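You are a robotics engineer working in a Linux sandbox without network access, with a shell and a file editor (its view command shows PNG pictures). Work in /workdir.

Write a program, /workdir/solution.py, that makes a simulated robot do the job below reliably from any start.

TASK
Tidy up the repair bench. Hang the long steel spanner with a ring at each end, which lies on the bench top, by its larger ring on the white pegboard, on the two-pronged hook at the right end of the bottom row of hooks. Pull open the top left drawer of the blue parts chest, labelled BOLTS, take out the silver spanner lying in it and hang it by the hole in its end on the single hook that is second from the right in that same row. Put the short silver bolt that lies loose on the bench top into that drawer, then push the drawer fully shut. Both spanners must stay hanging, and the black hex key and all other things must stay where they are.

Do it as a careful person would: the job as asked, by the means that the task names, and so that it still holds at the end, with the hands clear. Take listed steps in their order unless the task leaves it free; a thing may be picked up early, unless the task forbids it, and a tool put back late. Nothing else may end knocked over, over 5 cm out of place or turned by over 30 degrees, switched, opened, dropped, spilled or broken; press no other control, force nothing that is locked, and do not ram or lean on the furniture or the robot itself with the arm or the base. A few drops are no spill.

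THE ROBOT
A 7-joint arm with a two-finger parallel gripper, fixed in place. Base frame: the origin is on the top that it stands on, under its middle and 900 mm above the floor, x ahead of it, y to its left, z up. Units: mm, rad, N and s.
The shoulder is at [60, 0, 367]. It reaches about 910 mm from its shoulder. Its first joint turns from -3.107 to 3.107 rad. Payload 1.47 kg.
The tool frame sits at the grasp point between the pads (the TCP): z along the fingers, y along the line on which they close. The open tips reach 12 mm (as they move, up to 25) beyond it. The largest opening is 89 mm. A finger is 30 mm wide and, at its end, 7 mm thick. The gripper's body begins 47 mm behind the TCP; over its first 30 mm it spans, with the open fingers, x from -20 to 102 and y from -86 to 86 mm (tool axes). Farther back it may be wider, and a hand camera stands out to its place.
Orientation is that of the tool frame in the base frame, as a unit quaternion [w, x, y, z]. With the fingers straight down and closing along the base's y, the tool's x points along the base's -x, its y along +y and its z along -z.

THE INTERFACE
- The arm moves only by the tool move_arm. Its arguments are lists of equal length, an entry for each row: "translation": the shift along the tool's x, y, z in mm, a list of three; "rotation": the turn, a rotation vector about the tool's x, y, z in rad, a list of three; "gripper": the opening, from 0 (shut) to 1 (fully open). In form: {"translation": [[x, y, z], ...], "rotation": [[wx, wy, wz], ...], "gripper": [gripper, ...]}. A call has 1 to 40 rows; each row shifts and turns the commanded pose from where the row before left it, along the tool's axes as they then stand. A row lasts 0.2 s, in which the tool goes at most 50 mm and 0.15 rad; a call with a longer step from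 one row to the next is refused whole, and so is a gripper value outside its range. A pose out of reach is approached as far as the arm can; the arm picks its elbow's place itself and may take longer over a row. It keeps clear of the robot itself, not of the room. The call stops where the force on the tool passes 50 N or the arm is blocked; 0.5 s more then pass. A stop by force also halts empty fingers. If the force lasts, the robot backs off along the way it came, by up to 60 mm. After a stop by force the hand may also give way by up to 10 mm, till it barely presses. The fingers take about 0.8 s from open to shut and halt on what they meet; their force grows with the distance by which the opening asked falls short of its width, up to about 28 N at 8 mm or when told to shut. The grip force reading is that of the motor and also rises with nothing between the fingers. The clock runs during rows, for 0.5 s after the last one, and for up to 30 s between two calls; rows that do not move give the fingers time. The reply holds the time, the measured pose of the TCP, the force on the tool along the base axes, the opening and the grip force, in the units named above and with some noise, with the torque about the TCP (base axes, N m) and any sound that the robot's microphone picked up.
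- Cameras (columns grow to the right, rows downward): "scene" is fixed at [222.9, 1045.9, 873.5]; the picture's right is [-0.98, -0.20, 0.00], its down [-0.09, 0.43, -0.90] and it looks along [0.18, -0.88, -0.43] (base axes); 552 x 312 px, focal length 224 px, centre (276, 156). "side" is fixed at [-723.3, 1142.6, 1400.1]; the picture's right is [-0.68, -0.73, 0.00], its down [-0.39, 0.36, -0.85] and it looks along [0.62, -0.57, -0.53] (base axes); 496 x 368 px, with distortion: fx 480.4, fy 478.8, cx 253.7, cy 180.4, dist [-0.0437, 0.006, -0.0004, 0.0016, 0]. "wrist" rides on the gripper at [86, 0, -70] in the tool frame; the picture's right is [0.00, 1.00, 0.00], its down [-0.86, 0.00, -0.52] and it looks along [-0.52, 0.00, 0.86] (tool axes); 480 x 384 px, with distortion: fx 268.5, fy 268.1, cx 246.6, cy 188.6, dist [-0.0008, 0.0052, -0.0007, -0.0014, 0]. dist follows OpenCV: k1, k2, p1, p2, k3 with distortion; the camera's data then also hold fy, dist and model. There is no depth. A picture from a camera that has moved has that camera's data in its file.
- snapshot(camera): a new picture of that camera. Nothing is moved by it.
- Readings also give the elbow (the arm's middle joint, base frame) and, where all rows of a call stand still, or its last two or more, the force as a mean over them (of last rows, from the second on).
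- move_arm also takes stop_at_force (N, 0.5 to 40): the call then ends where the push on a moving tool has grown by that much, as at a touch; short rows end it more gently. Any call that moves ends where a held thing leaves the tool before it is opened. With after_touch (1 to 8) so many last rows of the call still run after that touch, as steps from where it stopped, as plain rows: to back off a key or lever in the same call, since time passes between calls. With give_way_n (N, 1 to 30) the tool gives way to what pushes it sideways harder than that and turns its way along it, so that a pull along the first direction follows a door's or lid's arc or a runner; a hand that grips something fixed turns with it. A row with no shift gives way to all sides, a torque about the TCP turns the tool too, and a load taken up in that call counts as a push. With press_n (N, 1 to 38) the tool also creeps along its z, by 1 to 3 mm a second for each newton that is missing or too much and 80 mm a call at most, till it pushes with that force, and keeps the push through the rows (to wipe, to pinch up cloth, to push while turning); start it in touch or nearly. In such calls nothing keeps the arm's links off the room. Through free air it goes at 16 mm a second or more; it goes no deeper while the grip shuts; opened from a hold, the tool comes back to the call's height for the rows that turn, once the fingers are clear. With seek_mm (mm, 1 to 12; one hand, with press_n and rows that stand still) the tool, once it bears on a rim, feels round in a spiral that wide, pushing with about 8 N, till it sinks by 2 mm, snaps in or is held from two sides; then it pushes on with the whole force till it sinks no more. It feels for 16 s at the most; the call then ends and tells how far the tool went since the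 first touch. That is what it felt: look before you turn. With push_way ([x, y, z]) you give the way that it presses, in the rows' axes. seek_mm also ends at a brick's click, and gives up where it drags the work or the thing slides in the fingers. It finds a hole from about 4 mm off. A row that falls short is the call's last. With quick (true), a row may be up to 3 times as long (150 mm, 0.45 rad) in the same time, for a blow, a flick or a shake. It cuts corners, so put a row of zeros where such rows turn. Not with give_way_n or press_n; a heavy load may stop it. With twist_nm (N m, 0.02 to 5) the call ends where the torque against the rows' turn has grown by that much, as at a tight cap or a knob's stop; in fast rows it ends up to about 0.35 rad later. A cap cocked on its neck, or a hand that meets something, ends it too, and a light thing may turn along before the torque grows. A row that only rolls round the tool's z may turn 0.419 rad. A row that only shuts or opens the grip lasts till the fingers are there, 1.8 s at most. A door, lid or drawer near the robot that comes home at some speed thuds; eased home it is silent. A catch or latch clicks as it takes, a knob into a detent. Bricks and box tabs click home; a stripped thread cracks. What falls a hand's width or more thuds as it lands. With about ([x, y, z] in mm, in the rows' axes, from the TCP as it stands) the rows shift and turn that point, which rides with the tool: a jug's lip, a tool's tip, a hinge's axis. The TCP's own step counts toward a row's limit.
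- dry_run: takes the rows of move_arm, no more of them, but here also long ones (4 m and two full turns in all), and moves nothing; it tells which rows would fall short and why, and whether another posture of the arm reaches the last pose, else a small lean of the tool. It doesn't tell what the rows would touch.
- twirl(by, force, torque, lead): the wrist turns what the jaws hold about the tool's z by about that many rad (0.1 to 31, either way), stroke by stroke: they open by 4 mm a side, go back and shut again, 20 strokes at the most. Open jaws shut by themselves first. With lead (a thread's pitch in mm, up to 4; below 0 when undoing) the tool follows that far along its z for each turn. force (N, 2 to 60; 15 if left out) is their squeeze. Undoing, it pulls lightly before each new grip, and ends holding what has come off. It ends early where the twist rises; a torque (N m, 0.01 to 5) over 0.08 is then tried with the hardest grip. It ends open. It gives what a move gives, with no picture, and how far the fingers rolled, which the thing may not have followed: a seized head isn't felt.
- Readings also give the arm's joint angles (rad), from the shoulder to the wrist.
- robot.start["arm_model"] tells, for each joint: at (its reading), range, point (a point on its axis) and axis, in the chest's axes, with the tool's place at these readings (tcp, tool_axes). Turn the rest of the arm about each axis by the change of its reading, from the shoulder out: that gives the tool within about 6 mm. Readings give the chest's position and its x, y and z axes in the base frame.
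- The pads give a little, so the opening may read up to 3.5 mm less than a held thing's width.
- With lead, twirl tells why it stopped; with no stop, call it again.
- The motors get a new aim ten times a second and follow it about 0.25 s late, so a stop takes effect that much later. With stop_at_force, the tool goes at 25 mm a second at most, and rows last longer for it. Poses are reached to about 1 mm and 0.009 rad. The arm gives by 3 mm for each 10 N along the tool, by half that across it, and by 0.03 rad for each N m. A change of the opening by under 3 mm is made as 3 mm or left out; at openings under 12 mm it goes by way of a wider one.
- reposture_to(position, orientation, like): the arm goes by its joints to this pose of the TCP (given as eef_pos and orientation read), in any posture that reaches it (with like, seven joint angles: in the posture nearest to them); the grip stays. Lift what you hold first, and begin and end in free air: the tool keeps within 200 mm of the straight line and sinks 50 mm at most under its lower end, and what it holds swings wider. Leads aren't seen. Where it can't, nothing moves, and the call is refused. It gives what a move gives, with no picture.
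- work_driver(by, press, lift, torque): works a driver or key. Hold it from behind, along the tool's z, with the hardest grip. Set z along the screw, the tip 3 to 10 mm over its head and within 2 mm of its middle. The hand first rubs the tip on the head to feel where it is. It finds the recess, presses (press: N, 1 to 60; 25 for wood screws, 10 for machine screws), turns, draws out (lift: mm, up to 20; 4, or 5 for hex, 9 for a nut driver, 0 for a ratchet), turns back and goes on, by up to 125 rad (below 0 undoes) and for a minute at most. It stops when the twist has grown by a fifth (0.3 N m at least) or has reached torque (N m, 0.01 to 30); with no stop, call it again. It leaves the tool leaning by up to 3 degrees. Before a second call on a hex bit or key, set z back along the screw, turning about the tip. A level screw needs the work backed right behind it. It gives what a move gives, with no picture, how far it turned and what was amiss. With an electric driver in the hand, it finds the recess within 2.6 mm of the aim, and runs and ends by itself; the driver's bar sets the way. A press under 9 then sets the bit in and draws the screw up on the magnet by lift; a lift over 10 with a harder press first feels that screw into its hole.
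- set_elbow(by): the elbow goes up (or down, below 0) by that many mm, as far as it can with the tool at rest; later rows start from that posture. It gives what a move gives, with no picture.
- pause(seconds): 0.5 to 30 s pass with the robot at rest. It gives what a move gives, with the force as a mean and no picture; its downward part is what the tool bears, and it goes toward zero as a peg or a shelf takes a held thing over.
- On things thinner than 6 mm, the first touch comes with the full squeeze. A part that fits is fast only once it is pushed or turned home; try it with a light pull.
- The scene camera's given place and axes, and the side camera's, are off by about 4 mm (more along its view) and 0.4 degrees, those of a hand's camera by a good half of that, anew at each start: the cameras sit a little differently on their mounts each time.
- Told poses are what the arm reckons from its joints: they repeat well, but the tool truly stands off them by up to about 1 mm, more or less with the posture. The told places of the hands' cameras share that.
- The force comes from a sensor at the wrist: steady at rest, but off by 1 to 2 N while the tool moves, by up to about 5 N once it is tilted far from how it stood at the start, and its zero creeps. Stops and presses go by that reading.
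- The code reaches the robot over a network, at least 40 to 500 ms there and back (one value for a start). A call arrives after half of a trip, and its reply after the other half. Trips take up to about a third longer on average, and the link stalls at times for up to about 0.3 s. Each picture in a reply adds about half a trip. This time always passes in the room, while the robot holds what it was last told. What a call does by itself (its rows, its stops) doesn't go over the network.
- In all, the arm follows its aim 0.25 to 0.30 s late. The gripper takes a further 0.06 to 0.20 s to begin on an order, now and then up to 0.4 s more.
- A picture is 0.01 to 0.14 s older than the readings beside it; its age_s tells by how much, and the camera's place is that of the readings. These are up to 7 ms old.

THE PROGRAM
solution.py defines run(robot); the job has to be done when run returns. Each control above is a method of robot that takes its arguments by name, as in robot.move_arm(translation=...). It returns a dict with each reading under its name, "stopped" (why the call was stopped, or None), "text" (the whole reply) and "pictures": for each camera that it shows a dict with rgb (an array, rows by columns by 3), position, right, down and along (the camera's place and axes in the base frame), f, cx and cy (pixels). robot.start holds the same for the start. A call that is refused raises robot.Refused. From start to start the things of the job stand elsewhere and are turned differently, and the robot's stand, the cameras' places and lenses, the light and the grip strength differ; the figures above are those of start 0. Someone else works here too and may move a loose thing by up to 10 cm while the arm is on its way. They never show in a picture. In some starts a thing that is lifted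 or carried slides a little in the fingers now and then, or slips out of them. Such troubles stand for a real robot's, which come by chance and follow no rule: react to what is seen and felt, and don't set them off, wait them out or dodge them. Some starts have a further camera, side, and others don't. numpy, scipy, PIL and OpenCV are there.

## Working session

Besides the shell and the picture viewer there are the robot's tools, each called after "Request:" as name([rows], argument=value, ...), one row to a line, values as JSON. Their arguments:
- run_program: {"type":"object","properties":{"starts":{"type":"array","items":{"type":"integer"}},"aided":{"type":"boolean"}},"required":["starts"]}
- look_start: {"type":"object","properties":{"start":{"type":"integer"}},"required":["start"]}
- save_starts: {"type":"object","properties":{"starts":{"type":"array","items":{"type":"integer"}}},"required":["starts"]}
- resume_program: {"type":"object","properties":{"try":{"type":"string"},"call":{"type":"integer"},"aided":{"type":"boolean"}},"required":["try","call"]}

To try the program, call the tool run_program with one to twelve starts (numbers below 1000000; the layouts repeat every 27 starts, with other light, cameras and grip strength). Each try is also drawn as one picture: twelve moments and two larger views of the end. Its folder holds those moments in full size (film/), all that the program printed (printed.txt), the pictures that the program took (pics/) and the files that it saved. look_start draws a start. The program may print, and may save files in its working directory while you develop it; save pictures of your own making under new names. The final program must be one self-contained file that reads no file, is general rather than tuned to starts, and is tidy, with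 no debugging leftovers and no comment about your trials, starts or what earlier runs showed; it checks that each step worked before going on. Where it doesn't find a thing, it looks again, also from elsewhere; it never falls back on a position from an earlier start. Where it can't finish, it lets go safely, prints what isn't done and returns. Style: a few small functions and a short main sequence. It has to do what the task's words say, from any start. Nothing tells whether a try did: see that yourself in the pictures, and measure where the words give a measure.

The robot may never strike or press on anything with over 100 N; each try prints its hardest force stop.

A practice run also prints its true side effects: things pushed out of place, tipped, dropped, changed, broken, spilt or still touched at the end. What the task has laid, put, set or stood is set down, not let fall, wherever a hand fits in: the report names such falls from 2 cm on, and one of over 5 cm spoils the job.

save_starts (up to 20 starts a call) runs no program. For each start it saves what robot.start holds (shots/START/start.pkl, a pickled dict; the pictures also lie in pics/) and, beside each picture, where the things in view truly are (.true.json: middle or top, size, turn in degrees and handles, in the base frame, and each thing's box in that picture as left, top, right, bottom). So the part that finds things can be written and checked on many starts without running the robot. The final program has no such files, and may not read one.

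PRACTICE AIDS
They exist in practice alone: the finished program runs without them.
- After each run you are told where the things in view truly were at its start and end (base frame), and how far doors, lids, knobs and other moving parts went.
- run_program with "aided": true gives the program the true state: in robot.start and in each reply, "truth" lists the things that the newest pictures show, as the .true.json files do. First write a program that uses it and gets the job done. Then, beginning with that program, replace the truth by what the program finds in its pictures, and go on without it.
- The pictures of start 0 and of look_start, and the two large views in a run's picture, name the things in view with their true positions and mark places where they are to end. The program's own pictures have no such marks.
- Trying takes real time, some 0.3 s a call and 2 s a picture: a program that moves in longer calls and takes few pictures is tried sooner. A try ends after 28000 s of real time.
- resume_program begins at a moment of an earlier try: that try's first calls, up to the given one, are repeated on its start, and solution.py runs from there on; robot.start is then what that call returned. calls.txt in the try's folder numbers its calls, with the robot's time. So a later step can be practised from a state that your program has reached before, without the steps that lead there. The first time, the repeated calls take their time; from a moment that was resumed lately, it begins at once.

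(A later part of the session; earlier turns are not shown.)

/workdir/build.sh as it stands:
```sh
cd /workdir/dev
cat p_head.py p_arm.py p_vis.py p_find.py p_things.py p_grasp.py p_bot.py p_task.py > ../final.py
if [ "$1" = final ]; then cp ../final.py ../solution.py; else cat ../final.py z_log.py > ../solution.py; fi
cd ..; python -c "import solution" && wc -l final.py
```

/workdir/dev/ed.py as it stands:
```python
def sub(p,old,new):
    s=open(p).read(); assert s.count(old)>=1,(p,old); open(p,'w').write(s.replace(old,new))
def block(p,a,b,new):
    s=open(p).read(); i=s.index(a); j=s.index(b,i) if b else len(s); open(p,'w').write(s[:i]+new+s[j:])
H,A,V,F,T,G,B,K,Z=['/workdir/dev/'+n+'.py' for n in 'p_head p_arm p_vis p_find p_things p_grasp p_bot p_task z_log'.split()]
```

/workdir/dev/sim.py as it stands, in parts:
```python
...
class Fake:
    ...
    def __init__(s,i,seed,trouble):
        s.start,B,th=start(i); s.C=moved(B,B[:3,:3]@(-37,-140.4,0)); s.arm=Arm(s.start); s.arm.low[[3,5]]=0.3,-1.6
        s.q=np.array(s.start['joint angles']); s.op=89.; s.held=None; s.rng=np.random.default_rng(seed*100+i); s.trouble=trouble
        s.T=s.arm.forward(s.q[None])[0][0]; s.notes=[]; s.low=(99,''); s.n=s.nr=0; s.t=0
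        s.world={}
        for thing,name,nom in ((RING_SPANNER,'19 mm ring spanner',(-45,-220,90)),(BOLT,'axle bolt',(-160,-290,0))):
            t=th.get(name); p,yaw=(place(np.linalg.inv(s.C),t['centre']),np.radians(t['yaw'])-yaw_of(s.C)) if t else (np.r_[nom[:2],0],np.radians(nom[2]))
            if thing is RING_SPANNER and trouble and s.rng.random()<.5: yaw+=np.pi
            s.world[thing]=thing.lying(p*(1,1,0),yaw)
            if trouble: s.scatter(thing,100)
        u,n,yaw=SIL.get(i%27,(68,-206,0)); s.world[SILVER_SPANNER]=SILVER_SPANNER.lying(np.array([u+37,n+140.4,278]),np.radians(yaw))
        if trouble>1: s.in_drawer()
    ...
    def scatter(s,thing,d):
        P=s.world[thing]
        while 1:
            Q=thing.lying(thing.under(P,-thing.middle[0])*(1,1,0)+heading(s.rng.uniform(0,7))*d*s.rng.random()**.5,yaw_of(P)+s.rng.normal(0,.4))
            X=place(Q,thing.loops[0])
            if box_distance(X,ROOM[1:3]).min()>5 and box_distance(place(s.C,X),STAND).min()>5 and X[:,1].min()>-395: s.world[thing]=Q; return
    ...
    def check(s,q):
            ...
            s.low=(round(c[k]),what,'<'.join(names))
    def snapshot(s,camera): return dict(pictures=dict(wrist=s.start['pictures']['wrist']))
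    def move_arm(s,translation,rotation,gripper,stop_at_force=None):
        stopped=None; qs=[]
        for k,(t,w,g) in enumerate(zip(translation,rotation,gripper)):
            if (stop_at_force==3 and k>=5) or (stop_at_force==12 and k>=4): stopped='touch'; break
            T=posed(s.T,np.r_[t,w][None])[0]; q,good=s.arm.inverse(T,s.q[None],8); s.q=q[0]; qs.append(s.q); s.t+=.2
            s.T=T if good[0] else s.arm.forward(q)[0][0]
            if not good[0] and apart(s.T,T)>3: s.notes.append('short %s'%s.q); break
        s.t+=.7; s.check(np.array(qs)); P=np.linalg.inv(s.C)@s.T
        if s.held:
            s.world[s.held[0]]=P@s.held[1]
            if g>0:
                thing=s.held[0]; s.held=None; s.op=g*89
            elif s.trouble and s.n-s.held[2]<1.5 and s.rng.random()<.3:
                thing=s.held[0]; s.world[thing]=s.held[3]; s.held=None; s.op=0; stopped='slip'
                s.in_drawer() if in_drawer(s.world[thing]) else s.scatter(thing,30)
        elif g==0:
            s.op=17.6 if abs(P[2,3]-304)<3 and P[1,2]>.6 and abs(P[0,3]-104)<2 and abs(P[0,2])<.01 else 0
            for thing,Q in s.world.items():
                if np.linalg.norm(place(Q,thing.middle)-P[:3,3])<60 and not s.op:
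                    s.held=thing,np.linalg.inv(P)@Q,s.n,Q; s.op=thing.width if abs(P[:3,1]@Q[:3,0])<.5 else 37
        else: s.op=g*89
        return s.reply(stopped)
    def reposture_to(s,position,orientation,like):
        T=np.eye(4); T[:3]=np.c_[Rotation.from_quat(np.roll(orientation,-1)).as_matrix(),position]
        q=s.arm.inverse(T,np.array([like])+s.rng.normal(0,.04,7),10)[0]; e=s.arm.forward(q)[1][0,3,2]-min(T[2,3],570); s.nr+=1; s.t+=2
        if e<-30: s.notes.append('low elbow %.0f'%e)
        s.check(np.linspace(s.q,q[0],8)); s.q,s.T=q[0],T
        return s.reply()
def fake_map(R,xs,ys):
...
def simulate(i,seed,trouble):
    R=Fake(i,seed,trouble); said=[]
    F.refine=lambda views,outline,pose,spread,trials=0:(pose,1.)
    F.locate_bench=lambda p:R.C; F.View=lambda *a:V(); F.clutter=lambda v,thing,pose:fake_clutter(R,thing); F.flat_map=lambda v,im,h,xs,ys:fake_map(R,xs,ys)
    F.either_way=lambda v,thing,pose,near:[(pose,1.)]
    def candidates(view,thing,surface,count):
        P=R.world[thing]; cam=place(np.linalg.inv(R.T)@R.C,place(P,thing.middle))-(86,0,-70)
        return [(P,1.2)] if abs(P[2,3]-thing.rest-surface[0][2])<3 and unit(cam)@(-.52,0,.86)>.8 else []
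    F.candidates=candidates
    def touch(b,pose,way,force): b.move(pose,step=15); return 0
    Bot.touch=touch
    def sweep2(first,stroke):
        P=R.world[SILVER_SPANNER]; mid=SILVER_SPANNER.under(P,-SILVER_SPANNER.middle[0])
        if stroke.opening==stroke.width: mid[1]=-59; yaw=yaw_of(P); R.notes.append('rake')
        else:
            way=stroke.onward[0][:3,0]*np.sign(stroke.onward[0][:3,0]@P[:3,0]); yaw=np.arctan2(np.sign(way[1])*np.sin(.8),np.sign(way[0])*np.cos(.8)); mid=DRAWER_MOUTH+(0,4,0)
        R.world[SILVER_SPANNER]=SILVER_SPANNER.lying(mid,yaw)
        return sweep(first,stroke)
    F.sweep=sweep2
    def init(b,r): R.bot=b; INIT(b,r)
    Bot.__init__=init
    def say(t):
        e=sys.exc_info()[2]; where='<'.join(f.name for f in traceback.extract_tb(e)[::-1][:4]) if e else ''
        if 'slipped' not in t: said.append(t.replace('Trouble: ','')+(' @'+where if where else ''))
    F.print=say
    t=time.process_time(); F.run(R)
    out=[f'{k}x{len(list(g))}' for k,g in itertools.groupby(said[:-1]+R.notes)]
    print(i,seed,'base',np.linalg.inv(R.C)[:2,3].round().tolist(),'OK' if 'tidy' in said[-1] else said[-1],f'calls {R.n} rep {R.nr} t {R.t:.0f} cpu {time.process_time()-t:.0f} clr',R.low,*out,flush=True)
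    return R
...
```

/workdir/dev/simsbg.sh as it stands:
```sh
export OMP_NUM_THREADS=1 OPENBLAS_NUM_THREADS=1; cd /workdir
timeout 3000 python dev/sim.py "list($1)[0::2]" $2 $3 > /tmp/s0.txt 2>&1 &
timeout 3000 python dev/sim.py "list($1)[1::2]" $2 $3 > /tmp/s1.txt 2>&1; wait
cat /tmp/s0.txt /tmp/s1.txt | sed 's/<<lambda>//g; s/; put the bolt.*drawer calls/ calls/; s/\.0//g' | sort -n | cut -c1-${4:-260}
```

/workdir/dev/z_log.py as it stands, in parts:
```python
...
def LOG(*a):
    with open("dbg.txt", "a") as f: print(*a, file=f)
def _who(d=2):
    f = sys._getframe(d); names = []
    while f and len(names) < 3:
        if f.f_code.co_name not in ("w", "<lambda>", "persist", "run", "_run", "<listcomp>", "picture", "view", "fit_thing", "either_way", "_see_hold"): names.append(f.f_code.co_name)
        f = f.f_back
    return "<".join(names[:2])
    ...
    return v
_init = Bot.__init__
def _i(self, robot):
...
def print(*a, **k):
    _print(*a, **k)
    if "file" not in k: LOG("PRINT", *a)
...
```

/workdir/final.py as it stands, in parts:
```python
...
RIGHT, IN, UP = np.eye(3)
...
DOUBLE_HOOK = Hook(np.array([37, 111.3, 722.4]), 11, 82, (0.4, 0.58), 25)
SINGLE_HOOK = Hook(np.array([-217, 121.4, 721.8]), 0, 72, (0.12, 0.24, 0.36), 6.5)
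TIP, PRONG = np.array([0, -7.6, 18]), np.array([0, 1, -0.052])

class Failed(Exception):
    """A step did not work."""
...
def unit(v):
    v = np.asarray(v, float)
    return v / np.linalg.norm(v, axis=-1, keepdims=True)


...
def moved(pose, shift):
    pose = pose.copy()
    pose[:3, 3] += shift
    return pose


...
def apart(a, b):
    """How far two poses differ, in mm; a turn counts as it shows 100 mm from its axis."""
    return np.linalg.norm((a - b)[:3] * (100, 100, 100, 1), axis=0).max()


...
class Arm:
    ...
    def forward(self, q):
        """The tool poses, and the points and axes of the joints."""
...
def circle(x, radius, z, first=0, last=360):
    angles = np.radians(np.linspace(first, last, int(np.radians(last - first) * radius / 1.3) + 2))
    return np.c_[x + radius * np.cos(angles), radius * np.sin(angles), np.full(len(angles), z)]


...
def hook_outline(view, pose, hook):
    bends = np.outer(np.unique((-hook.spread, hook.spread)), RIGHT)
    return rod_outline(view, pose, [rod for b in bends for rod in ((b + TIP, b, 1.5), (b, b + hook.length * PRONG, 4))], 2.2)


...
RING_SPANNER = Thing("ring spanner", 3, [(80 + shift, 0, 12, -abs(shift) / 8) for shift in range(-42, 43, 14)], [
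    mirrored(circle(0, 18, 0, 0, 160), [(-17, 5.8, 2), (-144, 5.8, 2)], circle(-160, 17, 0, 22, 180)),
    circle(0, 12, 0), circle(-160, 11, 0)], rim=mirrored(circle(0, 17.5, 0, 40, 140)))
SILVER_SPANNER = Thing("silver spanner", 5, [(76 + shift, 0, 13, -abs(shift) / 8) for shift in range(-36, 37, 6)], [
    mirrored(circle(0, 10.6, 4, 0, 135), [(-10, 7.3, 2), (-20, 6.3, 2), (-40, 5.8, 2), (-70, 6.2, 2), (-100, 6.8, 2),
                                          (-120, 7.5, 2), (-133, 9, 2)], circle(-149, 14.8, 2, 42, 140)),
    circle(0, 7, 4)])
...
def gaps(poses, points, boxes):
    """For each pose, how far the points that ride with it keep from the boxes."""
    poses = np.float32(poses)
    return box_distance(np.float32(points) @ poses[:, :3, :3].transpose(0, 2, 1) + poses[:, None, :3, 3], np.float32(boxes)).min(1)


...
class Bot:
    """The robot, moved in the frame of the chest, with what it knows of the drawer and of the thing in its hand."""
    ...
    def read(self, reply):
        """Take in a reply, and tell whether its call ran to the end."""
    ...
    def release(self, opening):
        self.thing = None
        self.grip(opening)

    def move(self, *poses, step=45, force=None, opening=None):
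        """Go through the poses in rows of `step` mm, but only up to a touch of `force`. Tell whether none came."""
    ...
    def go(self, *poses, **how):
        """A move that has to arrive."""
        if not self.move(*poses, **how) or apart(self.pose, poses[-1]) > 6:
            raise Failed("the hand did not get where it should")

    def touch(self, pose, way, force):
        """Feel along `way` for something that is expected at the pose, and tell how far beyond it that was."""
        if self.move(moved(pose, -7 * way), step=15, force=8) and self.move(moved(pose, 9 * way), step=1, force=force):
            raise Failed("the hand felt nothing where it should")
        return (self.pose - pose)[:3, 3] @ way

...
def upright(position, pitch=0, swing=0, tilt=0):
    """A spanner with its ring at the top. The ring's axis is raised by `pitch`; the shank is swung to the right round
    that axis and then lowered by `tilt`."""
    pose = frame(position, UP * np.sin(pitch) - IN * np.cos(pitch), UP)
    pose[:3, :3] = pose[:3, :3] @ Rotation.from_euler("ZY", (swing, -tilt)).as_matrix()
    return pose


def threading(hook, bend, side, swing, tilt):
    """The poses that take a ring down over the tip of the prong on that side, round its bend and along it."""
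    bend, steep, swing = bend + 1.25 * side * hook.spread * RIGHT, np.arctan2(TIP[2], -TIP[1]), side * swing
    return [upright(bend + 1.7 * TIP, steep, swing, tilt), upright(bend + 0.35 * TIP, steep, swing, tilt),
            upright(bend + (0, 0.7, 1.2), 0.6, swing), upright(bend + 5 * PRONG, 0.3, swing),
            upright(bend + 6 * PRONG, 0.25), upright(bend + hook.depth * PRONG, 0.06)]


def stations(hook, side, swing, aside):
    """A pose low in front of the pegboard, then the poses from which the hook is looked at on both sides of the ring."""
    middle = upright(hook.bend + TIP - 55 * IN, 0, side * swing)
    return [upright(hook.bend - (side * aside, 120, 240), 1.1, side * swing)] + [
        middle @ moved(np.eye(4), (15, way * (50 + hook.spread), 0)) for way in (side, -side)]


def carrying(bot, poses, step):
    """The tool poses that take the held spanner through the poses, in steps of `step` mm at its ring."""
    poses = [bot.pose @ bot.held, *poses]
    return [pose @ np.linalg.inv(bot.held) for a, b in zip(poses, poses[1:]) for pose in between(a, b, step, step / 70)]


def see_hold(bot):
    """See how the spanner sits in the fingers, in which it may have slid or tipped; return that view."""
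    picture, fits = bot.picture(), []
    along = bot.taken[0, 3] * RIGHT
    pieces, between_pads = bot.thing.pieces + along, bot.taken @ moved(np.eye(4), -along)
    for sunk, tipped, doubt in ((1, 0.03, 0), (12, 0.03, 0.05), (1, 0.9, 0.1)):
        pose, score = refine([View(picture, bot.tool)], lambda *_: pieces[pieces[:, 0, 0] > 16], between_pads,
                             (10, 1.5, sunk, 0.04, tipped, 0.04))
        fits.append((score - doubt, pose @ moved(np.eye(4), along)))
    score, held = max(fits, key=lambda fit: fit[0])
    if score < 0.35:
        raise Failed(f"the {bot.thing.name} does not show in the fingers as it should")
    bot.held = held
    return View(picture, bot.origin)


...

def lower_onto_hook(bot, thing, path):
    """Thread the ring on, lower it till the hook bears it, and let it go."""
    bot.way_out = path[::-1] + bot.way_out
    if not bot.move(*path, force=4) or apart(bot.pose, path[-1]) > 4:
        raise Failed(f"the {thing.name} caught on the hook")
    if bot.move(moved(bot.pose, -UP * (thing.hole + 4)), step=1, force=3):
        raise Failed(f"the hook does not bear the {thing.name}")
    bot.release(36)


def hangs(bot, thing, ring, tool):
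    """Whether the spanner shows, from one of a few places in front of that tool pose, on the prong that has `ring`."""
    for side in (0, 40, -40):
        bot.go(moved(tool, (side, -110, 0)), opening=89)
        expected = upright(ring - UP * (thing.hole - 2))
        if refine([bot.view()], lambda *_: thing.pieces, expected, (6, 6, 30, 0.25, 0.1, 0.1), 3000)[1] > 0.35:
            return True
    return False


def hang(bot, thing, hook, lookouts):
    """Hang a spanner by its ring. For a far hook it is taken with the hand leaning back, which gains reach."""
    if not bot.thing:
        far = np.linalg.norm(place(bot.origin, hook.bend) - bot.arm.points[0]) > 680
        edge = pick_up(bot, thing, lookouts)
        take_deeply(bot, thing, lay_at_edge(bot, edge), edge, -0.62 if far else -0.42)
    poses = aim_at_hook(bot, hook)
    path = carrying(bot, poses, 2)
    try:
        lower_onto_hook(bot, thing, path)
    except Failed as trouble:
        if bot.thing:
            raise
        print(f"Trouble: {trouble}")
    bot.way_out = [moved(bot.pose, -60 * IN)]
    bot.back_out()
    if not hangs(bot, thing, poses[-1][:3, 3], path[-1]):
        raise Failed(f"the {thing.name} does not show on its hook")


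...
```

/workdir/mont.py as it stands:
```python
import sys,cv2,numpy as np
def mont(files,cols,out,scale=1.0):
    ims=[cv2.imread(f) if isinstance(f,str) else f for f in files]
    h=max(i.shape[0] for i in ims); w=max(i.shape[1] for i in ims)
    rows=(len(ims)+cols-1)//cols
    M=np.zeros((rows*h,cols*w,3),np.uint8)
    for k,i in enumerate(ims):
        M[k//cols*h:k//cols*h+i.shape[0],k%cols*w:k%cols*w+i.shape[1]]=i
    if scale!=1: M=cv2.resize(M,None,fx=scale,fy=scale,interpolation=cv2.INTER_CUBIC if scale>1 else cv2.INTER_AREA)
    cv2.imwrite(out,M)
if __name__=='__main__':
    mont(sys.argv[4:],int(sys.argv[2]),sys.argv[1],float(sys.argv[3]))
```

View /workdir/runs/015_start21/film.png

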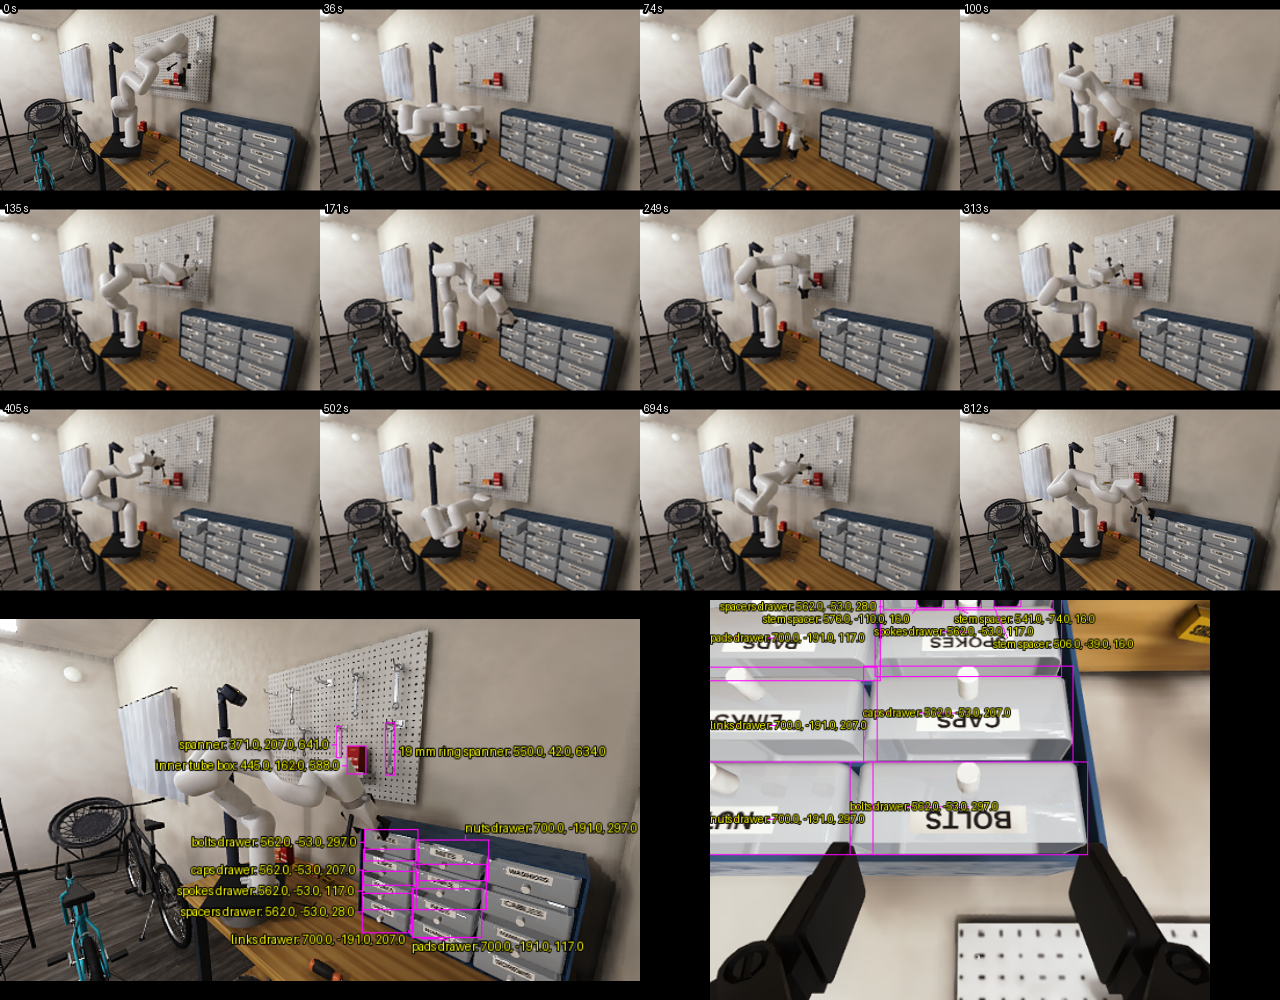

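```bash
cd /workdir && ps aux | grep sim.py | head -5; cat dev/crops.py; python dev/crops.py 4 3 52 015_start21:33 015_start21:37 015_start21:38 015_start21:39 015_start21:30 015_start21:48 015_start21:59 015_start21:55
```

```text
agent     6840  0.0  0.0   7696  3260 ?        S    07:34   0:00 timeout 3000 python dev/sim.py list(range(27))[0::2] 1 1
agent     6841  0.0  0.0   7696  3328 ?        S    07:34   0:00 timeout 3000 python dev/sim.py list(range(27))[1::2] 1 1
agent     7087  0.0  0.0   4320  2692 ?        S    08:20   0:00 grep sim.py
"""crops.py cols scale halfsize run:fit ..."""
import sys,pickle,cv2,numpy as np
sys.path.insert(0,'/workdir')
from mont import mont
ims=[]; s=float(sys.argv[2]); h=int(sys.argv[3]); L={}
for a in sys.argv[4:]:
    run,k=a.split(':'); k,_,j=k.partition('.')
    S=L.setdefault(run,None) or pickle.load(open(f'/workdir/runs/{run}/log.pkl','rb')); L[run]=S
    who,sc,vs=S['fits'][int(k)]; rgb,uv=vs[int(j or -1)]; c=np.int32(uv.mean((0,1)))
    rgb=np.pad(rgb,((h+200,h+200),(h+200,h+200),(0,0)))[c[1]+200:c[1]+200+2*h,c[0]+200:c[0]+200+2*h]
    im=cv2.resize(np.ascontiguousarray(rgb[:,:,::-1]),None,fx=s,fy=s,interpolation=cv2.INTER_CUBIC)
    for p in uv[:,0]-c+h: cv2.circle(im,tuple(np.int32(((p+.5)*s-.5)*8)),8,(0,255,0),-1,cv2.LINE_AA,3)
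    cv2.putText(im,f'{a} {sc:.2f}',(5,15),0,.5,(0,0,255),1); ims.append(im)
mont(ims,int(sys.argv[1]),'/workdir/v/a.png')
```

View /workdir/v/a.png

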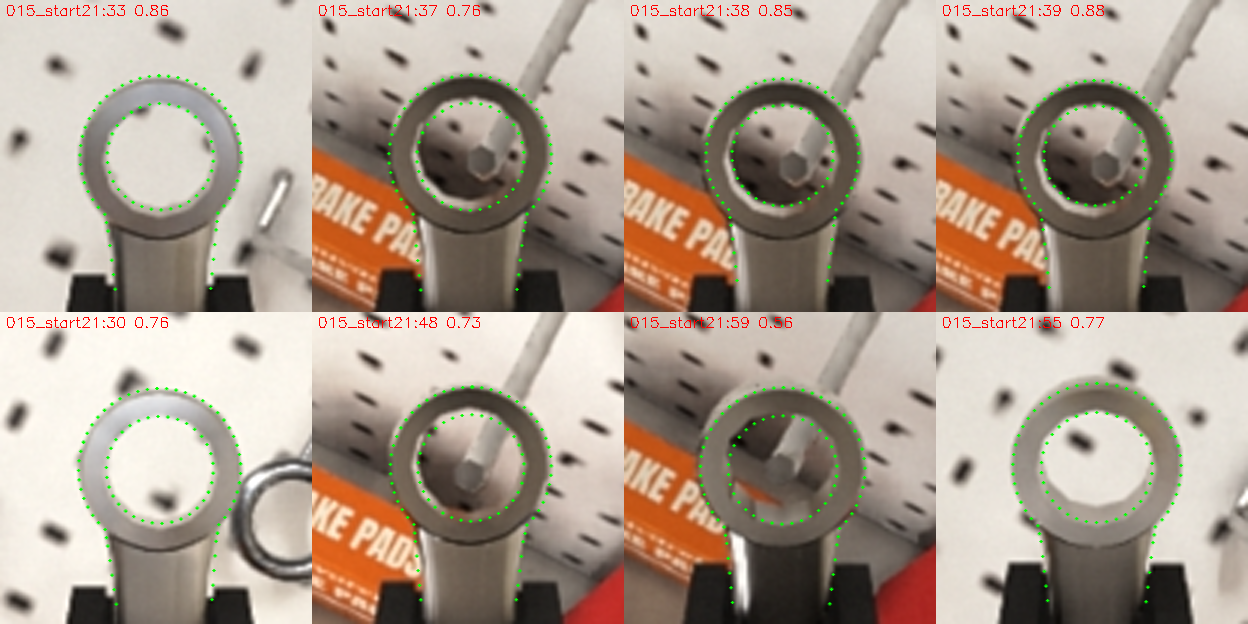

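```bash
cd /workdir && pkill -f dev/sim.py; python - <<'E'
exec(open('/workdir/dev/ed.py').read())
sub(K,'''    for sunk, tipped, doubt in ((1, 0.03, 0), (12, 0.03, 0.05), (1, 0.9, 0.1)):''','''    for sunk, tipped, doubt in ((1, 0.03, 0), (12, 0.03, 0.15), (1, 0.9, 0.17)):''')
block(K,'def threading(','def stations(','''def threading(hook, bend, side, swing, tilt):
    """The poses that take a ring down over the tip of the prong on that side, round its bend and along it."""
    bend, steep, swing = bend + 1.25 * side * hook.spread * RIGHT, np.arctan2(TIP[2], -TIP[1]), side * swing
    return [upright(bend + 1.7 * TIP, steep, swing, tilt), upright(bend + 0.5 * TIP, steep, swing, tilt),
            upright(bend + (0, 0.7, 1.2), 0.6, swing), upright(bend + 5 * PRONG, 0.3, swing),
            upright(bend + 6 * PRONG, 0.25), upright(bend + hook.depth * PRONG, 0.06)]


''')
block(K,'def lower_onto_hook(','def hangs(','''def thread(bot, poses):
    path = carrying(bot, poses, 2)
    bot.way_out = path[::-1] + bot.way_out
    if not bot.move(*path, force=4) or apart(bot.pose, path[-1]) > 4:
        raise Failed(f"the {bot.thing.name} caught on the hook")


def lower_onto_hook(bot, thing, poses):
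    """Thread the ring on, lower it till the hook bears it, and let it go. A touch on the prong tells its true height."""
    bend = poses[1][:3, 3] - 0.5 * TIP
    down = [moved(poses[1], -share * TIP) for share in np.arange(0, 1.5, 0.02)]
    resting = down[np.argmax(gaps(down, circle(0, thing.hole, -thing.rest), [(bend, bend + 30 * IN)]) < ROD)]
    thread(bot, [poses[0], moved(resting, 7 * unit(TIP))])
    bot.touch(resting @ np.linalg.inv(bot.held), -unit(TIP), 2.5)
    bot.held = np.linalg.inv(bot.pose) @ resting
    thread(bot, poses[2:])
    if bot.move(moved(bot.pose, -UP * (thing.hole + 4)), step=1, force=3):
        raise Failed(f"the hook does not bear the {thing.name}")
    bot.release(36)


''')
sub(K,'''    path = carrying(bot, poses, 2)
    try:
        lower_onto_hook(bot, thing, path)''','''    try:
        lower_onto_hook(bot, thing, poses)''')
sub(K,'''    if not hangs(bot, thing, poses[-1][:3, 3], path[-1]):''','''    if not hangs(bot, thing, poses[-1][:3, 3], poses[-1] @ np.linalg.inv(bot.held)):''')
sub(H,'''TIP, PRONG = np.array([0, -7.6, 18]), np.array([0, 1, -0.052])''','''TIP, PRONG, ROD = np.array([0, -7.6, 18]), np.array([0, 1, -0.052]), 2.2''')
sub(F,'''(b, b + hook.length * PRONG, 4))], 2.2)''','''(b, b + hook.length * PRONG, 4))], ROD)''') if '(b, b + hook.length * PRONG, 4))], 2.2)' in open(F).read() else sub(V,'''(b, b + hook.length * PRONG, 4))], 2.2)''','''(b, b + hook.length * PRONG, 4))], ROD)''')
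sub(Z,'''_init = Bot.__init__''','''_touch = Bot.touch
def _t(self, pose, way, force):
    r = _touch(self, pose, way, force); LOG("   TOUCH", _who(), "%.1f" % r); return r
Bot.touch = _t
_init = Bot.__init__''')
S='/workdir/dev/sim.py'
sub(S,'''        P=s.world[thing]
        while 1:
''','''        P=s.world[thing]
        for _ in range(300):
''')
sub(S,'''        if s.held:
            s.world[s.held[0]]=P@s.held[1]
''','''        if s.held:
            s.world[s.held[0]]=P@s.held[1]; s.out(np.array(qs))
''')
sub(S,'''        s.check(np.linspace(s.q,q[0],8)); s.q,s.T=q[0],T
''','''        s.check(np.linspace(s.q,q[0],8)); s.held and s.out(np.linspace(s.q,q[0],8)); s.q,s.T=q[0],T
''')
sub(S,'''    def snapshot(s,camera)''','''    def out(s,q):
        m=(np.linalg.inv(s.C)@s.arm.forward(q)[0]@s.held[1]@np.r_[s.held[0].middle,1])[:,:3]; m=m[m[:,2]>90]
        if len(m): s.far[s.held[0].name[0]]=min(s.far.get(s.held[0].name[0],0),round(m[:,1].min()))
    def snapshot(s,camera)''')
sub(S,'''s.notes=[];''','''s.notes=[]; s.far={};''')
sub(S,'''R.low,*out''','''R.low,R.far,*out''')
E
sh build.sh; python - <<'E'
import sys; sys.path.insert(0,'/workdir')
from final import *
for thing,hook in ((RING_SPANNER,DOUBLE_HOOK),(SILVER_SPANNER,SINGLE_HOOK)):
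    for swing in (0,.5,.95,-.5):
        out=[]
        for tilt in hook.tilts:
            poses=threading(hook,hook.bend,1,swing,tilt)
            bend = poses[1][:3, 3] - 0.5 * TIP
            down = [moved(poses[1], -share * TIP) for share in np.arange(0, 1.5, 0.02)]
            g=gaps(down, circle(0, thing.hole, -thing.rest), [(bend, bend + 30 * IN)])
            r = down[np.argmax(g < ROD)]
            out.append((tilt,round((r[:3,3]-bend)@unit(TIP),1),g.min().round(1)))
        print(thing.name,swing,out)
E
```

```text
1257 final.py
ring spanner 0 [(0.4, np.float64(-4.7), np.float32(0.0)), (0.58, np.float64(-6.6), np.float32(0.0))]
ring spanner 0.5 [(0.4, np.float64(-4.3), np.float32(0.4)), (0.58, np.float64(-5.9), np.float32(0.5))]
ring spanner 0.95 [(0.4, np.float64(-2.7), np.float32(0.2)), (0.58, np.float64(-3.9), np.float32(0.2))]
ring spanner -0.5 [(0.4, np.float64(-4.3), np.float32(0.4)), (0.58, np.float64(-5.9), np.float32(0.5))]
silver spanner 0 [(0.12, np.float64(3.1), np.float32(0.1)), (0.24, np.float64(2.0), np.float32(0.2)), (0.36, np.float64(0.8), np.float32(0.1))]
silver spanner 0.5 [(0.12, np.float64(3.1), np.float32(0.1)), (0.24, np.float64(2.3), np.float32(0.1)), (0.36, np.float64(1.6), np.float32(0.3))]
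silver spanner 0.95 [(0.12, np.float64(3.5), np.float32(0.6)), (0.24, np.float64(3.1), np.float32(0.3)), (0.36, np.float64(2.7), np.float32(0.2))]
silver spanner -0.5 [(0.12, np.float64(3.1), np.float32(0.1)), (0.24, np.float64(2.3), np.float32(0.1)), (0.36, np.float64(1.6), np.float32(0.3))]
```

```bash
cd /workdir && timeout 560 sh dev/simsbg.sh '[0,3,21,2,9,20,4,5,11,12]' 0 0
```

```text
0 0 base [419, -230] OK calls 134 rep 25 t 283 cpu 35 clr (18, 'box 3 ball 17', 'move<take_deeply<hang') {'r': -252, 's': -75, 'b': -275}
2 0 base [-532, -181] OK calls 128 rep 22 t 261 cpu 32 clr (18, 'box 3 ball 17', 'move<go<back_out<take_deeply') {'r': -246, 's': -75, 'b': -275}
3 0 base [419, -231] OK calls 135 rep 32 t 281 cpu 41 clr (18, 'box 3 ball 17', 'move<go<back_out<travel') {'r': -252, 's': -75, 'b': -221}
4 0 base [-331, -280] OK calls 117 rep 20 t 249 cpu 27 clr (18, 'box 3 ball 17', 'move<go<back_out<take_deeply') {'r': -252, 's': -98, 'b': -294}
5 0 base [419, -230] OK calls 134 rep 22 t 283 cpu 30 clr (17, 'box 3 ball 13', 'move<go<back_out<travel') {'r': -252, 's': -75, 'b': -304}
9 0 base [-331, -281] OK calls 144 rep 30 t 303 cpu 58 clr (18, 'box 3 ball 17', 'move<go<back_out<take_deeply') {'r': -252, 's': -152, 'b': -438} rakex1
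11 0 base [-331, -281] OK calls 133 rep 30 t 280 cpu 38 clr (18, 'box 3 ball 17', 'move<take_deeply<hang') {'r': -252, 's': -466, 'b': -292}
12 0 base [-331, -280] OK calls 129 rep 24 t 265 cpu 43 clr (18, 'box 3 ball 17', 'move<go<back_out<take_deeply') {'r': -252, 's': -95, 'b': -245}
20 0 base [419, -231] OK calls 123 rep 29 t 258 cpu 28 clr (16, 'box 3 ball 13', 'move<go<back_out<travel') {'r': -252, 's': -75, 'b': -264}
21 0 base [-331, -280] OK calls 116 rep 20 t 246 cpu 38 clr (11, 'box 6 ball 15', 'move<go<back_out<travel') {'r': -252, 's': -93, 'b': -379}
```

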